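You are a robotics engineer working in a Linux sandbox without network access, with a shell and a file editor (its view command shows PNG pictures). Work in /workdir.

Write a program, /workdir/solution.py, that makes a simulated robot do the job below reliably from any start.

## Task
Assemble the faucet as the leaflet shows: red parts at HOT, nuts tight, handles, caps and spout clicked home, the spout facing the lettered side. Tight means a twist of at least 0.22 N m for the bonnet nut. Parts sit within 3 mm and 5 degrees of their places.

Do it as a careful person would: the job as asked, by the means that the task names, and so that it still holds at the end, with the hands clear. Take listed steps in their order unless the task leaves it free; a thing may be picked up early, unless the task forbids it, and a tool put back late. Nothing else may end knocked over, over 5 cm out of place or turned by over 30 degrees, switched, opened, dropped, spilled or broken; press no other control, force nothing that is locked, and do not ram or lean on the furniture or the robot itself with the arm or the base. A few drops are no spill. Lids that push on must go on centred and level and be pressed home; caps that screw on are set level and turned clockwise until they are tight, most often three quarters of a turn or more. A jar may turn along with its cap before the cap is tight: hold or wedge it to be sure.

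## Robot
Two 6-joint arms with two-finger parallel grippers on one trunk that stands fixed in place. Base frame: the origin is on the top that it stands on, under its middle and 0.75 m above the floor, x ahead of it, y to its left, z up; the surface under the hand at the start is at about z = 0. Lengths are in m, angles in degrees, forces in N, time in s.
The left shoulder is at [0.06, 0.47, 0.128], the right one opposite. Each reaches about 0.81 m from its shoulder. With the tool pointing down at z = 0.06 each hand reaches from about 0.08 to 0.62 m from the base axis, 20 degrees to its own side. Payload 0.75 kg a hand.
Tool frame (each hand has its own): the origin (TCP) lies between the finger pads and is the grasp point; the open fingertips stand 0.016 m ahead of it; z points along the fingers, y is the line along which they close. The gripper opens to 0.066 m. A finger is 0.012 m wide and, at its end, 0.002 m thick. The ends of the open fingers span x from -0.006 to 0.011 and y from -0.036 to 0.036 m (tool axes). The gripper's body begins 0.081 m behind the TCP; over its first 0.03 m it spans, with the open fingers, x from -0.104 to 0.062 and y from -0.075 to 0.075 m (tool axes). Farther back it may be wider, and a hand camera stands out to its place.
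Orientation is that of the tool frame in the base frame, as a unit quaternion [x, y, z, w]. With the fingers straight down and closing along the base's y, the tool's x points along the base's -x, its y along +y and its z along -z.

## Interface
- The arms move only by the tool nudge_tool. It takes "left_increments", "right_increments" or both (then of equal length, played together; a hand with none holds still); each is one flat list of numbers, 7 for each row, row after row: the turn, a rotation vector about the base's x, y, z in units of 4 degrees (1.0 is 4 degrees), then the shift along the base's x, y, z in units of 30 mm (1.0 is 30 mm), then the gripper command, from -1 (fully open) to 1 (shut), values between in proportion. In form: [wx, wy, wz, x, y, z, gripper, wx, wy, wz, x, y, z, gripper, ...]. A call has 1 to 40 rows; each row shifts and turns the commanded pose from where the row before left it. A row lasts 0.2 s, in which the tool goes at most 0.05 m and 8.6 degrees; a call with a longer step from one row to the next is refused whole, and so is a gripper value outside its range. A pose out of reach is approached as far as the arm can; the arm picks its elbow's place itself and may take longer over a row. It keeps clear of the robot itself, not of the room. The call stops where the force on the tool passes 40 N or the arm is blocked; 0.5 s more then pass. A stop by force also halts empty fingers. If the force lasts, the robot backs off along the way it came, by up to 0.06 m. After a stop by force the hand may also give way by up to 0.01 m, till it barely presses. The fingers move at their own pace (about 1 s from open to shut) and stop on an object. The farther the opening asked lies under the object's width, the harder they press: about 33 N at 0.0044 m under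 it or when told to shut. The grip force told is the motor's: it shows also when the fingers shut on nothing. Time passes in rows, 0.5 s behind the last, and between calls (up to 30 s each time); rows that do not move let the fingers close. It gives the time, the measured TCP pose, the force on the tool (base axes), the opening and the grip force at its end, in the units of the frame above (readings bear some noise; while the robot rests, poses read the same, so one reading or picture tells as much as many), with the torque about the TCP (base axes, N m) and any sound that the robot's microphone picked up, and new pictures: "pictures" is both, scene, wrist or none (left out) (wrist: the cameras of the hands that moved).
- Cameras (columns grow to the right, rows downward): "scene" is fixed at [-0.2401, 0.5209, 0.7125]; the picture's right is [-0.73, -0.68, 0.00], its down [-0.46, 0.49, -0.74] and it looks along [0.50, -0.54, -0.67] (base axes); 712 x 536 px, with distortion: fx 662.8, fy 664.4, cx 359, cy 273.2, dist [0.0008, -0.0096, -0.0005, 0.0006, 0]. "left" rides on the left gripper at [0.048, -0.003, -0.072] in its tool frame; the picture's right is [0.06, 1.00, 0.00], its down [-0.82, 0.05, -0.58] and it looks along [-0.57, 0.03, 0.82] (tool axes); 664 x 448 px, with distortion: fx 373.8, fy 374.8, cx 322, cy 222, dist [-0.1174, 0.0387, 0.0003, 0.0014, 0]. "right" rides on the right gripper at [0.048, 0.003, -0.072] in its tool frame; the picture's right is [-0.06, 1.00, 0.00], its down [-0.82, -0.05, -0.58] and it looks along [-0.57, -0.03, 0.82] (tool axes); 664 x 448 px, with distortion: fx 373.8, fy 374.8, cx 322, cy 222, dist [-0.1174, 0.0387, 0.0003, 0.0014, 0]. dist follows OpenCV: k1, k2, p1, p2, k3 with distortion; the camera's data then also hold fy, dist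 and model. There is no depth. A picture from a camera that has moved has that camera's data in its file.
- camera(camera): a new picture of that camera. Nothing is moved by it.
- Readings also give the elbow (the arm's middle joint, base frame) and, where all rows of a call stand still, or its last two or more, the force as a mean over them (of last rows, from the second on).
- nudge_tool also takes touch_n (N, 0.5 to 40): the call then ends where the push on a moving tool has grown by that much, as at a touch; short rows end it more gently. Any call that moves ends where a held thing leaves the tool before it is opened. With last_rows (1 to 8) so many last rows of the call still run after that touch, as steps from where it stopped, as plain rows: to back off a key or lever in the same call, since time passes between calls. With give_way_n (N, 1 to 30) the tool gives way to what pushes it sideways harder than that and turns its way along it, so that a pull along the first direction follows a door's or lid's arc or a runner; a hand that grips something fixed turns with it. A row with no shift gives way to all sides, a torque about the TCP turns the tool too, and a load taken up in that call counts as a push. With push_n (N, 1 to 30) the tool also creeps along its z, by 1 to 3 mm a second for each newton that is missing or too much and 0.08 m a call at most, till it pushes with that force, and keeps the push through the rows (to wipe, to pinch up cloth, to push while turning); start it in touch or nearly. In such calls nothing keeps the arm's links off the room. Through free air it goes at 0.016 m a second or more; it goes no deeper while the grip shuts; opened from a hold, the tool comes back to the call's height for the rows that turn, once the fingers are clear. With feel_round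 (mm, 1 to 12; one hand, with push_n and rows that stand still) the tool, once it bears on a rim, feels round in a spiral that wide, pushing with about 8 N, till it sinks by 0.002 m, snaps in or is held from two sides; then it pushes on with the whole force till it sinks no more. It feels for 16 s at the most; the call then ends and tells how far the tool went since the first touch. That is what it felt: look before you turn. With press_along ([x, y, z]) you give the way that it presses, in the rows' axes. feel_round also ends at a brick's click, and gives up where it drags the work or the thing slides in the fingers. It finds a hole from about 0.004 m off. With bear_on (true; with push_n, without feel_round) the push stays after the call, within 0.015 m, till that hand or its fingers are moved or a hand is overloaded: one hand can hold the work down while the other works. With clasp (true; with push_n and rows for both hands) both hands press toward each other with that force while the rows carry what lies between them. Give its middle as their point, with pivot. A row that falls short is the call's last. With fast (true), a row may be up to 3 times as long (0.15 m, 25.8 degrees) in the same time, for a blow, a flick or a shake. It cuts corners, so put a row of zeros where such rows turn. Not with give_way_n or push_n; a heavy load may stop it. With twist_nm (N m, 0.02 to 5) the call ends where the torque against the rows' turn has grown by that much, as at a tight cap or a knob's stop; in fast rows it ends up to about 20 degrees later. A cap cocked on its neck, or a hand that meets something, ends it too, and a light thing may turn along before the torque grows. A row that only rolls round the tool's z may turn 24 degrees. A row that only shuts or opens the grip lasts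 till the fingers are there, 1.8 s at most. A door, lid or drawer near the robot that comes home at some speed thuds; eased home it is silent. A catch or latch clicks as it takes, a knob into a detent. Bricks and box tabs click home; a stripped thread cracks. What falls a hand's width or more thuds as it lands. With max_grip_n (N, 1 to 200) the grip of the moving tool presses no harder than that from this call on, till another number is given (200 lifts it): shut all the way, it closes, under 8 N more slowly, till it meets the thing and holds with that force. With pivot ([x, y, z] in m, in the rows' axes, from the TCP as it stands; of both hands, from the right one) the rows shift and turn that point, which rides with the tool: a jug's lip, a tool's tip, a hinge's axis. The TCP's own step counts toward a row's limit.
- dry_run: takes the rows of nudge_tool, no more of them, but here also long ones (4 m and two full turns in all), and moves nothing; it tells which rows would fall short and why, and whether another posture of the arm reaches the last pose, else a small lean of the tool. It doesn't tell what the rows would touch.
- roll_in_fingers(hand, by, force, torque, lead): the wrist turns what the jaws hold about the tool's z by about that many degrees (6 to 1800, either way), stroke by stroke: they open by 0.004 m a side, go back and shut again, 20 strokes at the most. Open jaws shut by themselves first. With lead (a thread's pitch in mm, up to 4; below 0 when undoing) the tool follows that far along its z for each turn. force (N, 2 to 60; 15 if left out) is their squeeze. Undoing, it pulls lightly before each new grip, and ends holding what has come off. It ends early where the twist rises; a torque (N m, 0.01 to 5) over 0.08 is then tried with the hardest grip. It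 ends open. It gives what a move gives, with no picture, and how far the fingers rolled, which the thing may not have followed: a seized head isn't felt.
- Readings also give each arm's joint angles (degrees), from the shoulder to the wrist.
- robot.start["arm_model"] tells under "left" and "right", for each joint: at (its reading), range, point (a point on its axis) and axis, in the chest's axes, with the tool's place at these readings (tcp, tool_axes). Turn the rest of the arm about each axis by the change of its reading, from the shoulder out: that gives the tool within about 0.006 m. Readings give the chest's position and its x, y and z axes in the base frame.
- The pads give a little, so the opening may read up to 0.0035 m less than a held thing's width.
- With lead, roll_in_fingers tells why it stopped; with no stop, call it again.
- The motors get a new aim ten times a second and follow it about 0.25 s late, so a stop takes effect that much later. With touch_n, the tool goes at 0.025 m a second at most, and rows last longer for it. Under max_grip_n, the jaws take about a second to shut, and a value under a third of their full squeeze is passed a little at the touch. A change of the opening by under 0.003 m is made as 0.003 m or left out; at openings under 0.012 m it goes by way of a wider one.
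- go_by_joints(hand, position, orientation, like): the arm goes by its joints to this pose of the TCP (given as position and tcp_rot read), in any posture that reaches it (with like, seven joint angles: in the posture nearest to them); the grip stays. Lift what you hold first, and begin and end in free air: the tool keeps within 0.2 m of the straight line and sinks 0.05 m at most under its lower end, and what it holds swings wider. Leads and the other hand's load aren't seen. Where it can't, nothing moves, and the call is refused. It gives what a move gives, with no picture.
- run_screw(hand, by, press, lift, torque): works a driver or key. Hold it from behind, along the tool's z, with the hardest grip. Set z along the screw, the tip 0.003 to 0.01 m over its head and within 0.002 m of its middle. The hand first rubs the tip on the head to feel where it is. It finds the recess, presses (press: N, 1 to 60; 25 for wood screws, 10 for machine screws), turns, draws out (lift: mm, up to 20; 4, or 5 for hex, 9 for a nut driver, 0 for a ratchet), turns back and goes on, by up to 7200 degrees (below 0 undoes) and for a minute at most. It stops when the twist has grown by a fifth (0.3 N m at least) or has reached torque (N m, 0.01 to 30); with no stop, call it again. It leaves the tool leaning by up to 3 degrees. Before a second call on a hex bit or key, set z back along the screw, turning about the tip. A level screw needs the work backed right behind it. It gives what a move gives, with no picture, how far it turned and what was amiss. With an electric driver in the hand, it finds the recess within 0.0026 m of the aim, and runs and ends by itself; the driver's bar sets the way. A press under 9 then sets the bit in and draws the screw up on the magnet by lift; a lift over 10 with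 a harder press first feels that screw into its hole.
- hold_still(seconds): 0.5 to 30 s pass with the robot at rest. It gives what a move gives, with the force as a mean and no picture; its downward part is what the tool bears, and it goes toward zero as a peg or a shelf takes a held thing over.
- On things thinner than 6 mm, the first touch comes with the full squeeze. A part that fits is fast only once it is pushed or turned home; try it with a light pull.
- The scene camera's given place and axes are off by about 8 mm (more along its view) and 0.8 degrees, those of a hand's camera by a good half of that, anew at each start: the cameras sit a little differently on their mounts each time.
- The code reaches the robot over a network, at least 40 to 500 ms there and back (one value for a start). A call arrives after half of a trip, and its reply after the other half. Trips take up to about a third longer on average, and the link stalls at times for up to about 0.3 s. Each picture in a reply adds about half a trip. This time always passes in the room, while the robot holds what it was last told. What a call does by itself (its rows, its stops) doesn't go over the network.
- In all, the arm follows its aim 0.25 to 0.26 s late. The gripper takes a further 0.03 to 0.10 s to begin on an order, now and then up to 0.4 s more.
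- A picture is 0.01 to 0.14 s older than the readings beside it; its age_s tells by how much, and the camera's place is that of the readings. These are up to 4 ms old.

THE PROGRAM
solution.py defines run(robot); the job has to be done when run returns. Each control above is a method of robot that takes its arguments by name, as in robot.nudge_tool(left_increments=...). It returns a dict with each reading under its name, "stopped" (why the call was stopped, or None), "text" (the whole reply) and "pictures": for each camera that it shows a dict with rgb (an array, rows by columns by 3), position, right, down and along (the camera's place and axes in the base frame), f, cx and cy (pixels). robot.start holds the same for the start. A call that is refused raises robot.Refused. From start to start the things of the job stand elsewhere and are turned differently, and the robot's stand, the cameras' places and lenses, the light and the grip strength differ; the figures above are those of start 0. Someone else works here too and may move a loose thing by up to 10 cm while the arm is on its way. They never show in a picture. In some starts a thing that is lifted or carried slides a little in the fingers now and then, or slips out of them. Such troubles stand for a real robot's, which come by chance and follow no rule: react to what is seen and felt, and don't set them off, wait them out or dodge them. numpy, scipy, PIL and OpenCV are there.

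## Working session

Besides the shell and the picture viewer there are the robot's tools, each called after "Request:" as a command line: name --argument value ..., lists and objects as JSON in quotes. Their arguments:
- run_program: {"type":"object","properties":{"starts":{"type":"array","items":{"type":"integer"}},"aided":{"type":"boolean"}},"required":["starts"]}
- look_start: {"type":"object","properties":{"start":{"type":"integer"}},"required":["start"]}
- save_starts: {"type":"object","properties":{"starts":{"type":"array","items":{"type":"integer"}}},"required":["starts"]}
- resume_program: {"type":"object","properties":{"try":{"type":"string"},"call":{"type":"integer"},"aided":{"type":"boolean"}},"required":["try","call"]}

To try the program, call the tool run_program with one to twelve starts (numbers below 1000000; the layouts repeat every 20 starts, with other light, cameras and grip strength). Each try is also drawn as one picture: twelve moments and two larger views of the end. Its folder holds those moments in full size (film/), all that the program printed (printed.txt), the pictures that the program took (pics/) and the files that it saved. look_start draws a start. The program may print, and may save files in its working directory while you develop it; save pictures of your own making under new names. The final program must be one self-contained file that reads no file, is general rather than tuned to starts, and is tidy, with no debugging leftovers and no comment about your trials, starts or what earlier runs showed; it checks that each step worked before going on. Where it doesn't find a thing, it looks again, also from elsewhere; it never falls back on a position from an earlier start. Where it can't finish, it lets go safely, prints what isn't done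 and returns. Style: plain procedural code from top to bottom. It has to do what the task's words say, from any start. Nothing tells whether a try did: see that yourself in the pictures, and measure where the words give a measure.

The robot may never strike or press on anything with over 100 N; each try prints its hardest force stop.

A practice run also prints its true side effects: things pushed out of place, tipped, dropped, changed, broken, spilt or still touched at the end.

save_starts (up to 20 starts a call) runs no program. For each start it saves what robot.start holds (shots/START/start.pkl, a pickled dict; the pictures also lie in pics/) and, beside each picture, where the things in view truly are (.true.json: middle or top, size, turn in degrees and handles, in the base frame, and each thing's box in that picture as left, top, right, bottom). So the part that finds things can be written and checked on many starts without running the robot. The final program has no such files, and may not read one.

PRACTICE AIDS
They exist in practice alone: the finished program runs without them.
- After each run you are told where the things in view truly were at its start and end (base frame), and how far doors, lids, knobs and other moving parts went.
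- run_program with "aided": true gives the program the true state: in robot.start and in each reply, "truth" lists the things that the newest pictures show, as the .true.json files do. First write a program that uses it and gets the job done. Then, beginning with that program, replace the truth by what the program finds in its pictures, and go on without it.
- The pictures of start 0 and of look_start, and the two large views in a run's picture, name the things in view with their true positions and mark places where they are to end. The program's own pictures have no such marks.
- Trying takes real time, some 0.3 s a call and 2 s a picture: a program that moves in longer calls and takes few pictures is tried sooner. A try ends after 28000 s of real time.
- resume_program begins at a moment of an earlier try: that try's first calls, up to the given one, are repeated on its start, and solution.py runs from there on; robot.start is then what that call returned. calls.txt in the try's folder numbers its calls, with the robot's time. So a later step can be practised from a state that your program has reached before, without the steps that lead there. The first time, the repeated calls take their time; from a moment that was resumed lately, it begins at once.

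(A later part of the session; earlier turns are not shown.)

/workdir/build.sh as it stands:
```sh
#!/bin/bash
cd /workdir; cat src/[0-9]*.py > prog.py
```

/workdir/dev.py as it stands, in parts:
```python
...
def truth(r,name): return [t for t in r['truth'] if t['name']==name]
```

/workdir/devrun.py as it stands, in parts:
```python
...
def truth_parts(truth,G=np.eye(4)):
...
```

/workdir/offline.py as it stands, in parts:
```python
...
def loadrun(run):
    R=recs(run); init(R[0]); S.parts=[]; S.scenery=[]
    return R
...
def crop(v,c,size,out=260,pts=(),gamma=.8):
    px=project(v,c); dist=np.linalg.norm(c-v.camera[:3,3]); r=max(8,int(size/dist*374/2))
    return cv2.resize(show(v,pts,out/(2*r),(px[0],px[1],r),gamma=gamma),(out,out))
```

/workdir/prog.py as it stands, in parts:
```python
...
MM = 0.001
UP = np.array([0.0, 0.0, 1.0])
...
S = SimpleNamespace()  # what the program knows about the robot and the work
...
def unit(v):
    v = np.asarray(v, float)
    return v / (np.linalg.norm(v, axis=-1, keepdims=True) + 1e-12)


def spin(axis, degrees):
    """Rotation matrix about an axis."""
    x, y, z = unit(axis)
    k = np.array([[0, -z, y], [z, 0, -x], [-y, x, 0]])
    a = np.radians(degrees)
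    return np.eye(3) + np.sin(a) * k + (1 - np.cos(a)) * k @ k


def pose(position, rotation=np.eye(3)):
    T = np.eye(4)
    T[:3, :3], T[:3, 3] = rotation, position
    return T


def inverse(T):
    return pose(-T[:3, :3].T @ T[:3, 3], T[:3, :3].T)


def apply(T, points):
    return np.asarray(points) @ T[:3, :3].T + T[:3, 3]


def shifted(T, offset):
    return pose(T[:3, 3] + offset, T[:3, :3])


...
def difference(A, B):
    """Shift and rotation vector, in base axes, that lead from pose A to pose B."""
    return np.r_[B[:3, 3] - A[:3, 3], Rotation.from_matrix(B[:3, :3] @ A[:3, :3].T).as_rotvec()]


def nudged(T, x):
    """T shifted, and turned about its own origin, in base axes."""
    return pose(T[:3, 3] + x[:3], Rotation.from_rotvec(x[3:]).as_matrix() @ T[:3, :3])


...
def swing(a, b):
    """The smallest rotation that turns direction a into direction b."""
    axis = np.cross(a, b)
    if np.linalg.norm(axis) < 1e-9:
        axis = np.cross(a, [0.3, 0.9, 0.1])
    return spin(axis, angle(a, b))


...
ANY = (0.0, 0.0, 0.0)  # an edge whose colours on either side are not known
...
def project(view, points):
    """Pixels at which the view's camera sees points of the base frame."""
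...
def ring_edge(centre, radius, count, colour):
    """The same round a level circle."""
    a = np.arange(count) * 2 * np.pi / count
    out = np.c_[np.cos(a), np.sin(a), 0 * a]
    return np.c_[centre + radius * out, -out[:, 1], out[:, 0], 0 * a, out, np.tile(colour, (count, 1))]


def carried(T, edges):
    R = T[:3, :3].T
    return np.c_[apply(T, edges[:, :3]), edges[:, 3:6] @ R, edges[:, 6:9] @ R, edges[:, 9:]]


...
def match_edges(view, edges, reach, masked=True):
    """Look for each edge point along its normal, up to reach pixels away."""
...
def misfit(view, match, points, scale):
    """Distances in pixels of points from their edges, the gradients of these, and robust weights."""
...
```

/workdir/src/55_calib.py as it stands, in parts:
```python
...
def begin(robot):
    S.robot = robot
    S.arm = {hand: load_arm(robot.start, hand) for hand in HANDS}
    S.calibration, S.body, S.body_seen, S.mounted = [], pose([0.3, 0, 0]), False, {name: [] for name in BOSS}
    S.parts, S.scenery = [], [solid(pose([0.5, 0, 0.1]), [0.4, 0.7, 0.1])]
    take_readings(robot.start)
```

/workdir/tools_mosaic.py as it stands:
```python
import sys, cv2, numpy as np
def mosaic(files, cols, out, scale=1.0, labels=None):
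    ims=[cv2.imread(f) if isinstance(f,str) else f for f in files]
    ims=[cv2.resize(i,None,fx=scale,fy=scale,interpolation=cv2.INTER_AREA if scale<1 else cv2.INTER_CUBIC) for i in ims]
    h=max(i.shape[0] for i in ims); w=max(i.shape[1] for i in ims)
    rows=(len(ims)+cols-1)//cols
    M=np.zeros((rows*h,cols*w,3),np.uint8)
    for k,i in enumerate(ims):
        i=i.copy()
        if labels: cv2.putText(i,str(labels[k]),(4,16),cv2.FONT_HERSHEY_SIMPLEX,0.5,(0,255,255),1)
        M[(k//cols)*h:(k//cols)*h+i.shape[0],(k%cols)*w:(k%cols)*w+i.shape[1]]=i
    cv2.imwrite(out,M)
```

View /workdir/tmp/a.png

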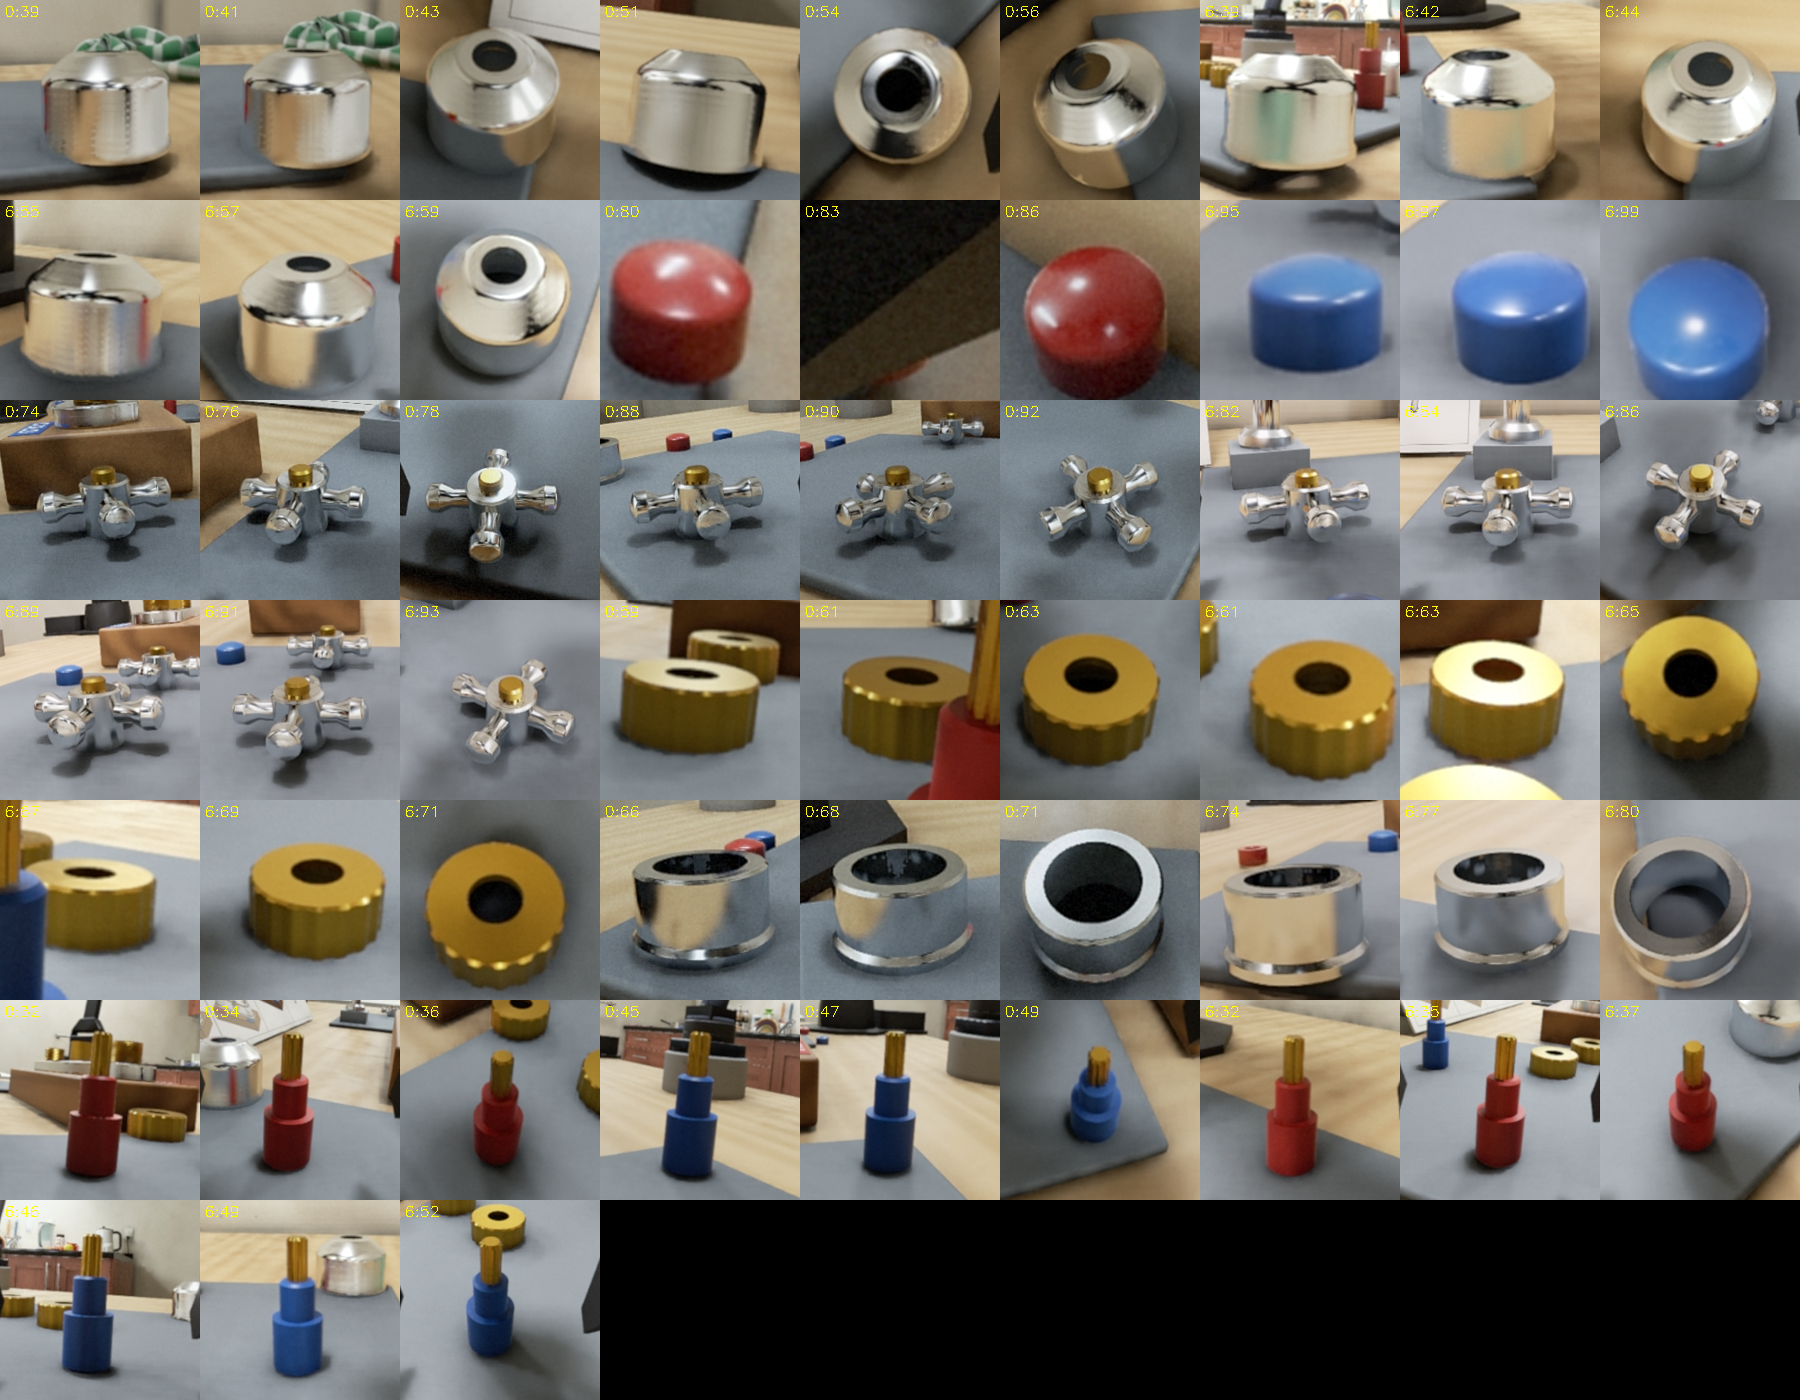

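```bash
cd /workdir; cat > src/45_parts.py <<'EOF'
# ---------------------------------------------------------------- the parts

# A part's frame has its origin in the middle of its foot and z along its axis. Sizes are in mm.
TINT = {"red": (0, -0.95, -0.25), "blue": (0.1, 0, 1), "brass": (0, 0, -1), "chrome": ANY}
KNOB = [(3.6, 9), (2.9, 16), (5, 22.5), (5, 26), (3, 28)]
KNOB_HEIGHT = 13.0
SHAPES = {  # turned pieces: material, then (radius, height) from the foot up; a third number marks a crease
    "valve": [("paint", [(9.9, 0), (9.9, 22), (6.6, 22), (6.6, 37)]), ("brass", [(4, 37), (4, 54)])],
    "nut": [("brass", [(18.7, 0), (18.7, 16, 1)])],
    "bell": [("chrome", [(24.5, 0), (24.5, 22), (23, 25), (12.5, 35, 1)])],
    "sleeve": [("chrome", [(21, 0), (21, 3), (19.5, 5), (19.5, 24, 1)])],
    "handle": [("chrome", [(9, 0), (9, 20, 1)]), ("brass", [(4.5, 20), (4.5, 26)])],
    "cap": [("paint", [(10.5, 0), (10.5, 10.5), (8, 12.6), (4, 13.7)])],
    "spout": [("brass", [(8.8, 0), (8.8, 18)]), ("chrome", [(18, 18), (18, 21, 1), (9, 27), (8, 27), (8, 131)])]}
HOLES = {"nut": [(7, 16), (14.5, 0)], "bell": [(7.5, 35), (22, 0)], "sleeve": [(14.5, 24), (14.5, 0)],
         "cap": [(4.5, 0)]}  # radius and height of the dark openings
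STACKS = {"valve": [(10, 0, 24), (7, 24, 36), (4, 36, 54)], "nut": [(19, 0, 16)], "bell": [(24.5, 0, 35)],
          "sleeve": [(21, 0, 24)], "handle": [(28, 0, 26)], "cap": [(10.5, 0, 14)], "spout": [(25, 0, 30)]}
SPOUT = [51.0, 131.0, 105.0, 8.0]


def spout_line():
    bend, top, outlet, _ = SPOUT
    a = np.radians(np.arange(0, 181, 15))
    return np.r_[[[0, 0, 0]], np.c_[bend - bend * np.cos(a), 0 * a, top + bend * np.sin(a)], [[2 * bend, 0, outlet]]] * MM


def new_part(kind, T, colour=None):
    return SimpleNamespace(kind=kind, colour=colour, pose=T, boss=None, hand=None)


def turned(T, material, profile, ends=True):
    """A solid of revolution about the z of pose T, with sample points on its rims and flanks."""
    rz = np.array([vertex[:2] for vertex in profile], float) * MM
    along = unit(np.diff(np.r_[[[0, rz[0, 1]]], rz, [[0, rz[-1, 1]]]], axis=0))
    normals = np.c_[along[:, 1], -along[:, 0]]
    rims, flanks = [np.zeros((0, 11))], [np.zeros((0, 5))]
    for i, (r, z) in enumerate(rz):
        (r1, z1), (r2, z2) = normals[i], normals[i + 1]
        if r1 * z2 - z1 * r2 > 0 and ends:
            a = np.linspace(0, 2 * np.pi, int(10 + 1.7 * r / MM), endpoint=False)
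            rims.append(np.c_[np.cos(a), np.sin(a), np.tile([r, z, r1, z1, r2, z2, len(profile[i]) > 2, i, 0], (len(a), 1))])
        if i and z - rz[i - 1, 1] > 1.5 * MM:
            count = int(np.ceil(np.linalg.norm(rz[i] - rz[i - 1]) / (3.5 * MM)))
            share = (np.arange(count)[:, None] + 0.5) / count
            flanks.append(np.c_[rz[i - 1] + share * (rz[i] - rz[i - 1]), np.tile(normals[i], (count, 1)), i - 1 + share])
    return SimpleNamespace(pose=T, back=inverse(T), material=material, rz=rz,
                           rims=np.concatenate(rims), flanks=np.concatenate(flanks))


def build_shapes():
    """The turned pieces of each kind of part."""
    shapes = {kind: [turned(np.eye(4), *piece) for piece in pieces] for kind, pieces in SHAPES.items()}
    for yaw in range(0, 360, 90):
        T = pose(KNOB_HEIGHT * MM * UP, spin(UP, yaw) @ spin([0, 1, 0], 90))
        shapes["handle"].append(turned(T, "chrome", KNOB))
    line = spout_line()[1:]
    for a, b in zip(line, line[1:]):
        profile = [(SPOUT[3], 0), (SPOUT[3], np.linalg.norm(b - a) / MM)]
        shapes["spout"].append(turned(pose(a, swing(UP, b - a)), "chrome", profile, ends=False))
    return shapes


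def piece_edges(piece, eye, colour):
    """Outline and creases of a turned piece as seen from the eye, all in the piece's frame."""
    c, s, r, z, r1, z1, r2, z2, crease = piece.rims.T[:9]
    out, up = c * eye[0] + s * eye[1] - r, eye[2] - z
    first, second = r1 * out + z1 * up > 0, r2 * out + z2 * up > 0
    rims = np.c_[r * c, r * s, z, -s, c, 0 * c, (r1 + r2) * c, (r1 + r2) * s, z1 + z2, np.outer(first != second, colour)]
    edges = [rims[(first != second) | (first & (crease > 0))]]
    r, z, nr, nz = piece.flanks.T[:4]
    cosine = (r - nz * (eye[2] - z) / nr) / (np.hypot(eye[0], eye[1]) + 1e-9)
    r, z, nr, nz, cosine = (x[np.abs(cosine) < 0.95] for x in (r, z, nr, nz, cosine))
    for side in (1, -1):
        a = np.arctan2(eye[1], eye[0]) + side * np.arccos(cosine)
        c, s = np.cos(a), np.sin(a)
        edges.append(np.c_[r * c, r * s, z, -nz * c, -nz * s, nr, nr * c, nr * s, nz, np.tile(colour, (len(r), 1))])
    return np.concatenate(edges)


def part_edges(kind, colour, eye):
    """The edges of a part that show from the eye, both in the part's frame."""
    edges = []
    for piece in S.shapes[kind]:
        tint = TINT[colour if piece.material == "paint" else piece.material]
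        edges.append(carried(piece.pose, piece_edges(piece, apply(piece.back, eye), tint)))
    for radius, height in HOLES.get(kind, []):
        if unit(eye - height * MM * UP)[2] * (1 if height else -1) > 0.2:
            edges.append(ring_edge(height * MM * UP, radius * MM, int(10 + 1.7 * radius), (0.8, 0, 0)))
    edges = np.concatenate(edges)
    rays = edges[:, None, :3] + unit(eye - edges[:, :3])[:, None] * (np.geomspace(1.5, 45, 14) * MM)[:, None]
    hidden = np.zeros(len(edges), bool)
    for piece in S.shapes[kind][:6]:
        x, y, z = apply(piece.back, rays).T
        hidden |= (np.hypot(x, y) < np.interp(z, piece.rz[:, 1], piece.rz[:, 0], 0, 0) - 0.3 * MM).any(0)
    return edges[~hidden]


def match_part(view, part, reach):
    """The part's edges found in the view, with their points in the part's frame."""
    back = inverse(part.pose)
    edges = part_edges(part.kind, part.colour, apply(back, view.camera[:3, 3]))
    match = match_edges(view, carried(part.pose, edges), reach)
    match.points = apply(back, match.points)
    return match


def fit_part(part, views, reaches, doubt):
    """Move the part onto its edges in the views; doubt is how far it may shift and turn, in base axes."""
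    start, stiffness = part.pose, np.asarray(doubt, float) ** -2
    for reach in reaches:
        matches = [match_part(view, part, reach) for view in views]
        for _ in range(3):
            H, g = np.diag(stiffness), stiffness * difference(start, part.pose)
            good = 0
            for view, match in zip(views, matches):
                points = apply(part.pose, match.points)
                r, d, w = misfit(view, match, points, max(0.7, reach / 4))
                J = np.c_[d, np.cross(points - part.pose[:3, 3], d)]
                H, g, good = H + 0.3 * J.T * w @ J, g + 0.3 * J.T * w @ r, good + (match.weight * (np.abs(r) < 1)).sum()
            part.pose = nudged(part.pose, -np.linalg.solve(H, g))
    return good / max(sum(match.tried for match in matches), 1)


EOF
sed -i 's/    S.parts, S.scenery = \[\]/    S.shapes = build_shapes()\n    S.parts, S.scenery = []/' src/55_calib.py; ./build.sh
sed -i 's/S.parts=\[\]; S.scenery=\[\]/S.parts=[]; S.scenery=[]; S.shapes=build_shapes()/' offline.py
cat >> offline.py <<'EOF'
def outline_px(v,p):
    e=part_edges(p.kind,p.colour,apply(inverse(p.pose),v.camera[:3,3])); return project(v,apply(p.pose,e[:,:3]))
def side(v,p,x=(-32,32),z=(-6,60),k=7,gamma=.8):
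    """rectified side view on the plane through the axis, mm grid"""
    ax=p.pose[:3,2]; u=unit(np.cross(ax,v.camera[:3,3]-p.pose[:3,3]))
    X,Z=np.meshgrid(np.arange(x[0],x[1],1/k),np.arange(z[1],z[0],-1/k))
    px=project(v,p.pose[:3,3]+(X[...,None]*u+Z[...,None]*ax)*MM); g=px.astype(np.float32)
    im=cv2.remap(v.rgb[...,::-1].copy(),g[...,0],g[...,1],cv2.INTER_CUBIC); im=(255*(im/255.)**gamma).astype(np.uint8)
    for a in range(-200,201,5):
        for b in range(-200,301,5): cv2.circle(im,(int((a-x[0])*k),int((z[1]-b)*k)),2 if a%10==0 and b%10==0 else 1,(0,255,0) if a and b else (0,0,255),-1)
    return im
EOF
cat > tmp/t.py <<'EOF'
from offline import *
G={}
for run in ('006_start0','006_start6'):
    R=loadrun(run); parts=truth_parts(R[0]['truth'])
    for p in parts: p.views=[]
    for d in R:
        if not d['tag']: continue
        v=view(d); c=[p for p in parts if p.truth['name']==d['tag']]
        p=min(c,key=lambda p:np.linalg.norm(project(v,p.centre)-[330,157])); p.views.append(v)
    for p in parts:
        if not p.views or p.truth['tilt']>5: continue
        best=None; T0=p.pose; t=time.time()
        for dx in (-5,0,5):
          for dy in (-5,0,5):
            p.pose=shifted(T0,[dx*MM,dy*MM,0]); s=fit_part(p,p.views,(12,8,5,3,2),[.01,.01,.001,.01,.01,.2])
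            if best is None or s>best[0]: best=(s,p.pose)
        p.pose=best[1]; d=difference(T0,p.pose); print(run,p.kind,len(p.views),round(best[0],2),d[:3]*1e3,np.degrees(d[3:]),round((time.time()-t)/9,3))
        G.setdefault(p.kind,[]).append(p)
pickle.dump(G,open('tmp/G.pkl','wb'))
ims=[]
for kind,n in (('valve',45),('bell',39),('sleeve',74),('nut',67),('cap',95),('handle',82)):
    p,v=[(p,v) for p in G[kind] for v in p.views if v.n==n][-1]
    ims.append(side(v,p,z=(-10,58),k=8))
mosaic(ims,3,'tmp/a.png',1)
EOF
python3 - < tmp/t.py
```

```text
006_start0 valve 3 0.41 [ 2.98  2.9  -0.52] [-0.14 -0.35  0.3 ] 0.039
006_start0 bell 3 0.44 [ 4.7   3.18 -0.59] [-0.04 -0.09  0.1 ] 0.04
006_start0 valve 3 0.56 [ 3.45 -0.34 -0.53] [-0.33 -0.62  4.29] 0.028
006_start0 sleeve 3 0.73 [ 1.06  0.71 -0.73] [-0.01 -0.43  0.2 ] 0.028
006_start0 handle 3 0.47 [ 2.54  0.05 -0.14] [ 0.08  0.07 -0.82] 0.059
006_start0 cap 3 0.84 [ 2.33  1.72 -0.43] [-0.    0.02  3.66] 0.025
006_start0 nut 3 0.56 [ 2.42  1.42 -0.62] [-0.13 -0.56  3.37] 0.034
006_start0 handle 3 0.41 [ 1.1  -0.24  0.32] [-0.12 -0.36 -0.58] 0.071
006_start0 spout 6 0.49 [ 1.93  3.26 -0.1 ] [ 2.34 -0.34 -0.02] 0.171
006_start6 valve 3 0.58 [-0.09 -3.77 -1.19] [0.12 0.13 3.6 ] 0.033
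006_start6 bell 3 0.41 [ 0.61 -3.12 -1.3 ] [ 0.17  0.25 -6.32] 0.039
006_start6 valve 3 0.55 [-0.12 -4.   -1.03] [ 0.19 -0.02 -1.56] 0.038
006_start6 bell 3 0.41 [ 0.87 -3.95 -2.02] [ 0.28 -0.48  0.59] 0.038
006_start6 sleeve 3 0.42 [ 0.9  -5.23 -2.98] [-0.18  0.16 -0.14] 0.03
006_start6 nut 3 0.5 [-0.91 -5.13 -1.68] [-0.24  0.1  -0.22] 0.025
006_start6 handle 3 0.43 [ 0.9  -3.55 -1.4 ] [-0.04 -0.29 -1.82] 0.057
006_start6 nut 3 0.48 [-0.35 -4.12 -1.22] [ 0.3  -0.13  2.62] 0.024
006_start6 handle 3 0.37 [ 0.28 -4.98 -1.74] [-0.26  0.15  0.55] 0.06
006_start6 cap 3 0.6 [ 1.01 -3.44 -1.39] [ 0.02  0.13 -9.47] 0.024
006_start6 spout 6 0.42 [ 1.78 -1.66 -0.67] [ 1.91  0.02 -0.79] 0.187
```

View /workdir/tmp/a.png

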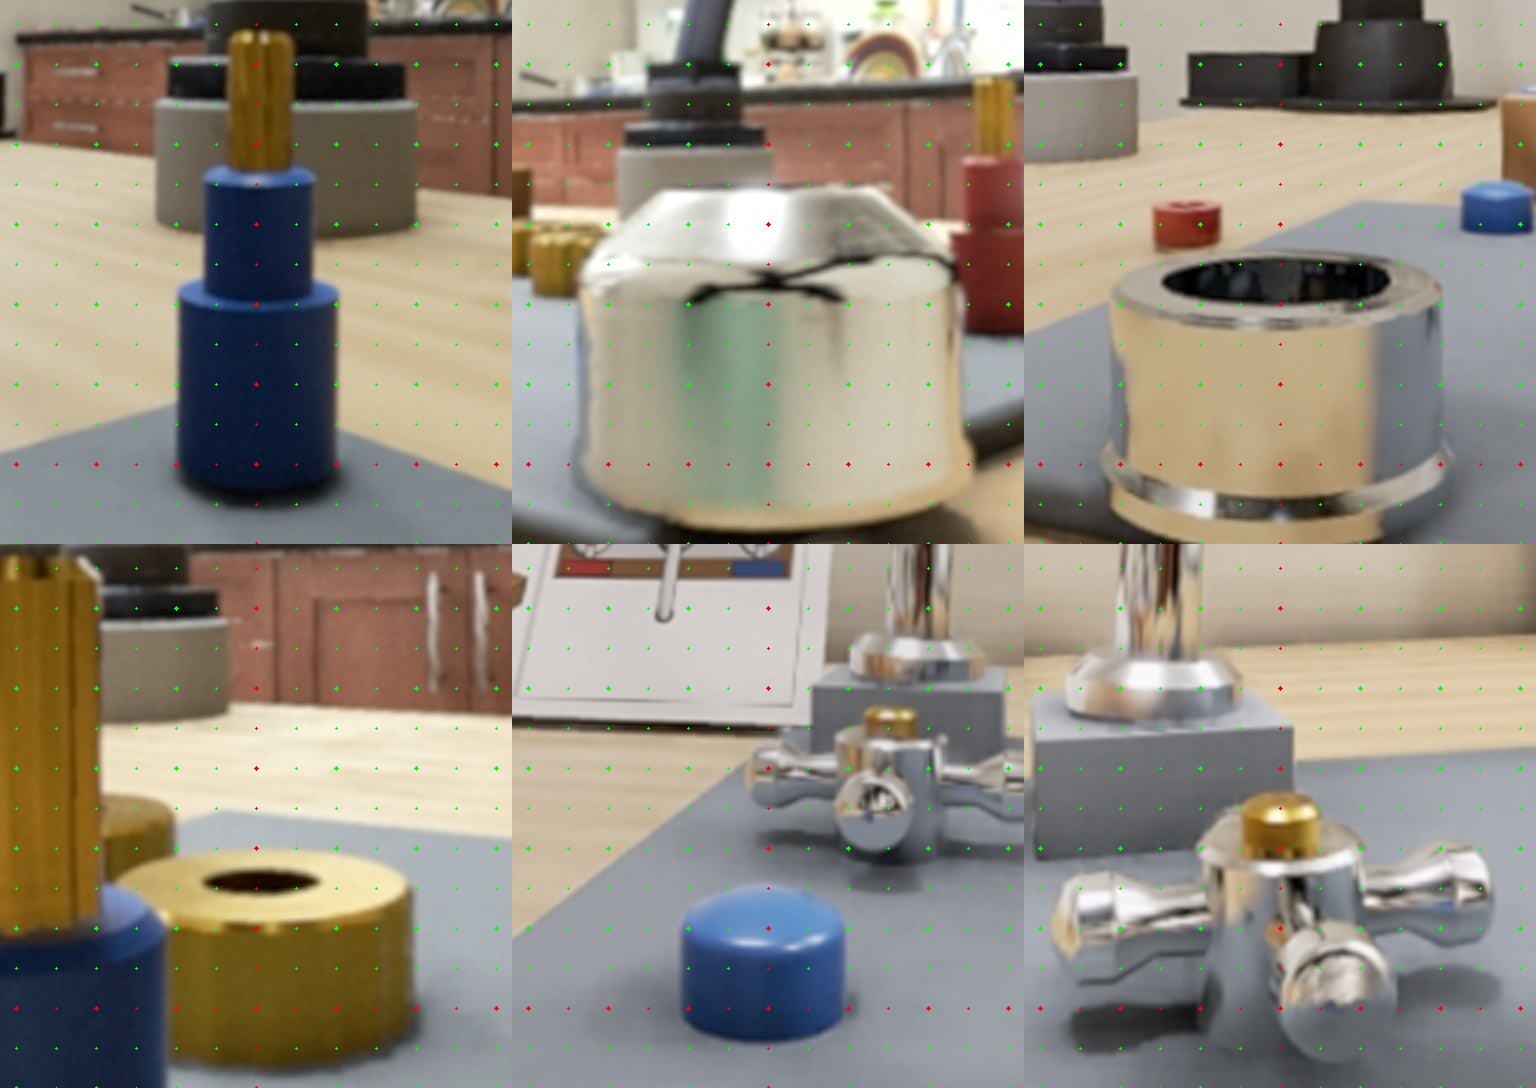

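```bash
cd /workdir; cat > fitshape.py <<'EOF'
from offline import *
import prog
def refit(kind,G,iters=6,reaches=(5,4,3,3,2,2),pri=0.6):
    pieces=[[list(v) for v in pr] for m,pr in SHAPES[kind]]; 
    if kind=='handle': pieces.append([list(v) for v in prog.KNOB])
    holes=[list(h) for h in HOLES.get(kind,[])]
    allv=[v for p in pieces for v in p]+holes; off=np.cumsum([0]+[len(p) for p in pieces]); x0=np.array([v[:2] for v in allv],float).ravel(); n=len(x0)
    x=x0.copy(); kh0=prog.KNOB_HEIGHT
    for it in range(iters):
        N=n+1+6*len(G); H=np.zeros((N,N)); g=np.zeros(N); H[:n,:n]+=np.eye(n)/pri**2; g[:n]+=(x-x0)/pri**2; H[n,n]+=1
        H[1,1]+=1e4; g[1]+=1e4*x[1]
        if holes: 
            for j,h in enumerate(holes):
                k=2*(off[-1]+j)+1; top=2*(off[1]-1)+1 if h[1] else 1
                e=np.zeros(N); e[k]=1; e[top]=-1; H+=1e3*np.outer(e,e); g+=1e3*e*(x[k]-x[top])
        sc=[]
        for pi,p in enumerate(G):
            sc.append(fit_part(p,p.views,(reaches[it],),[.01,.01,.01]+([.05,.05,.2] if kind=='spout' else [.005,.005,.2])))
            o=n+1+6*pi; H[o:o+6,o:o+6]+=np.diag(np.array([.01,.01,.01,.005,.005,.2])**-2)
            for v in p.views:
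                m=match_part(v,p,reaches[it]); pts=apply(p.pose,m.points); r,d,w=misfit(v,m,pts,0.8)
                J=np.zeros((len(r),N)); J[:,o:o+6]=np.c_[d,np.cross(pts-p.pose[:3,3],d)]
                for i,q in enumerate(m.points):
                    done=False
                    for j,h in enumerate(holes):
                        if abs(np.hypot(*q[:2])/MM-h[0])+abs(q[2]/MM-h[1])<1e-3:
                            dl=d[i]@p.pose[:3,:3]*MM; k=2*(off[-1]+j); J[i,k]=dl@unit(q*[1,1,0]); J[i,k+1]=dl[2]; done=True
                    if done: continue
                    for pj,pc in enumerate(S.shapes[kind][:6 if kind!='spout' else 2]):
                        l=apply(pc.back,q); rz=np.array([np.hypot(*l[:2]),l[2]]); dl=d[i]@(p.pose@pc.pose)[:3,:3]*MM; jj=np.array([dl@unit(l*[1,1,0]),dl[2]])
                        for s in range(len(pc.rz)-1):
                            a,b=pc.rz[s],pc.rz[s+1]; u=np.clip((rz-a)@(b-a)/((b-a)@(b-a)+1e-15),0,1)
                            if np.linalg.norm(a+u*(b-a)-rz)<1e-6 and not done:
                                k=2*(off[min(pj,len(pieces)-1)]+s); J[i,k:k+2]+=(1-u)*jj; J[i,k+2:k+4]+=u*jj; done=True
                                if kind=='handle' and pj>=2: J[i,n]=d[i]@p.pose[:3,2]*MM
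                H+=0.3*J.T*w@J; g+=0.3*J.T*w@r
        st=-np.linalg.solve(H,g); x+=st[:n]
        for pi,p in enumerate(G): p.pose=nudged(p.pose,st[n+1+6*pi:n+7+6*pi])
        for k,v in enumerate(allv): v[0],v[1]=round(float(x[2*k]),2),round(float(x[2*k+1]),2)
        for p in pieces:
            for a,b in zip(p,p[1:]): b[1]=max(b[1],a[1])
        SHAPES[kind]=[(m,[tuple(v) for v in pr]) for (m,_),pr in zip(SHAPES[kind],pieces)]
        if kind=='handle': prog.KNOB=[tuple(v) for v in pieces[-1]]; prog.KNOB_HEIGHT+=st[n]
        if holes: HOLES[kind]=[(h[0],h[1] if h[1]>1 else 0) for h in holes]
        for h in holes: h[1]=h[1] if h[1]>1 else 0
        S.shapes=build_shapes()
    print(kind,np.round(sc,2),SHAPES[kind],HOLES.get(kind),(prog.KNOB,prog.KNOB_HEIGHT) if kind=='handle' else '','z',[round(p.pose[2,3]*1e3,1) for p in G])
EOF
cat > tmp/t.py <<'EOF'
from fitshape import *
loadrun('006_start0'); G=pickle.load(open('tmp/G.pkl','rb'))
SHAPES.update(valve=[('paint',[(9.3,0),(9.9,0.7),(9.9,21.5),(6.7,21.5),(6.7,35.8),(5.5,36.8)]),('brass',[(4,37),(4,53.2),(3.3,54)])],
 bell=[('chrome',[(24.5,0),(24.5,2),(23.6,3.5),(23.5,23),(21.5,26.5),(12,35,1)])],
 sleeve=[('chrome',[(21.5,0),(21.5,2.5,1),(20.2,4),(20.2,23,1),(19.3,24)])],
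 nut=[('brass',[(18.7,0),(18.7,15.2),(17.8,16,1)])],
 cap=[('paint',[(10.3,0),(10.3,10.5),(8,12.6),(4,13.8)])],
 handle=[('chrome',[(9.8,0),(9.8,20,1)]),('brass',[(4.8,20.5),(4.8,25),(3.8,26)])])
prog.KNOB=[(3.8,10),(3.6,17),(6,23.5),(6,26),(3.5,28)]; prog.KNOB_HEIGHT=12.
HOLES['sleeve'][0]=(14.3,24); S.shapes=build_shapes()
for kind in ('valve','bell','sleeve','nut','cap','handle'): refit(kind,G[kind])
pickle.dump(G,open('tmp/G2.pkl','wb'))
ims=[]
for kind in ('valve','bell','sleeve','nut','cap','handle'):
    for p in (G[kind][0],G[kind][-1]):
        for v in p.views[1:]: ims.append(crop(v,p.pose[:3,3]+p.truth['size'][2]/2*UP,max(p.truth['size'])*1.4,300,[outline_px(v,p)]))
mosaic(ims,6,'tmp/a.png',1)
ims=[side(v,p,x=(-115,115),z=(-10,200),k=3) for p in G['spout'] for v in p.views]
mosaic(ims,4,'tmp/b.png',0.7)
EOF
python3 - < tmp/t.py
```

```text
valve [0.54 0.7  0.84 0.78] [('paint', [(8.68, 0.0), (9.84, 0.83), (9.91, 21.65), (6.64, 21.65), (6.76, 35.67), (5.84, 36.46)]), ('brass', [(3.64, 36.58), (3.64, 52.86), (3.02, 53.5)])] None  z [np.float64(8.1), np.float64(8.0), np.float64(7.0), np.float64(7.4)]
bell [0.52 0.51 0.51] [('chrome', [(24.77, -0.0), (24.53, 2.02), (23.67, 3.51), (23.34, 22.99), (22.31, 26.82), (12.92, 35.15, 1)])] [(7.52, 35.16), (22.0, 0)]  z [np.float64(7.9), np.float64(7.1), np.float64(6.2)]
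sleeve [0.82 0.56] [('chrome', [(21.16, -0.0), (21.84, 3.26, 1), (20.23, 4.0), (20.23, 23.13, 1), (19.6, 24.37)])] [(14.32, 24.37), (14.5, 0)]  z [np.float64(6.9), np.float64(4.1)]
nut [0.51 0.55 0.6 ] [('brass', [(18.67, -0.0), (18.71, 15.23), (18.27, 16.11, 1)])] [(7.29, 16.11), (14.5, 0)]  z [np.float64(7.3), np.float64(6.1), np.float64(6.7)]
cap [0.81 0.58] [('paint', [(10.25, 0.0), (10.09, 10.53), (7.89, 12.27), (3.95, 13.65)])] [(4.5, 0)]  z [np.float64(7.7), np.float64(6.7)]
handle [0.65 0.64 0.59 0.56] [('chrome', [(10.01, 0.0), (10.37, 20.47, 1)]), ('brass', [(4.62, 19.81), (4.74, 25.01), (4.05, 25.78)])] None ([(4.0, 9.73), (3.67, 16.98), (6.23, 23.68), (5.81, 25.73), (2.82, 27.63)], np.float64(12.279115703564756)) z [np.float64(8.0), np.float64(8.6), np.float64(6.7), np.float64(5.3)]
```

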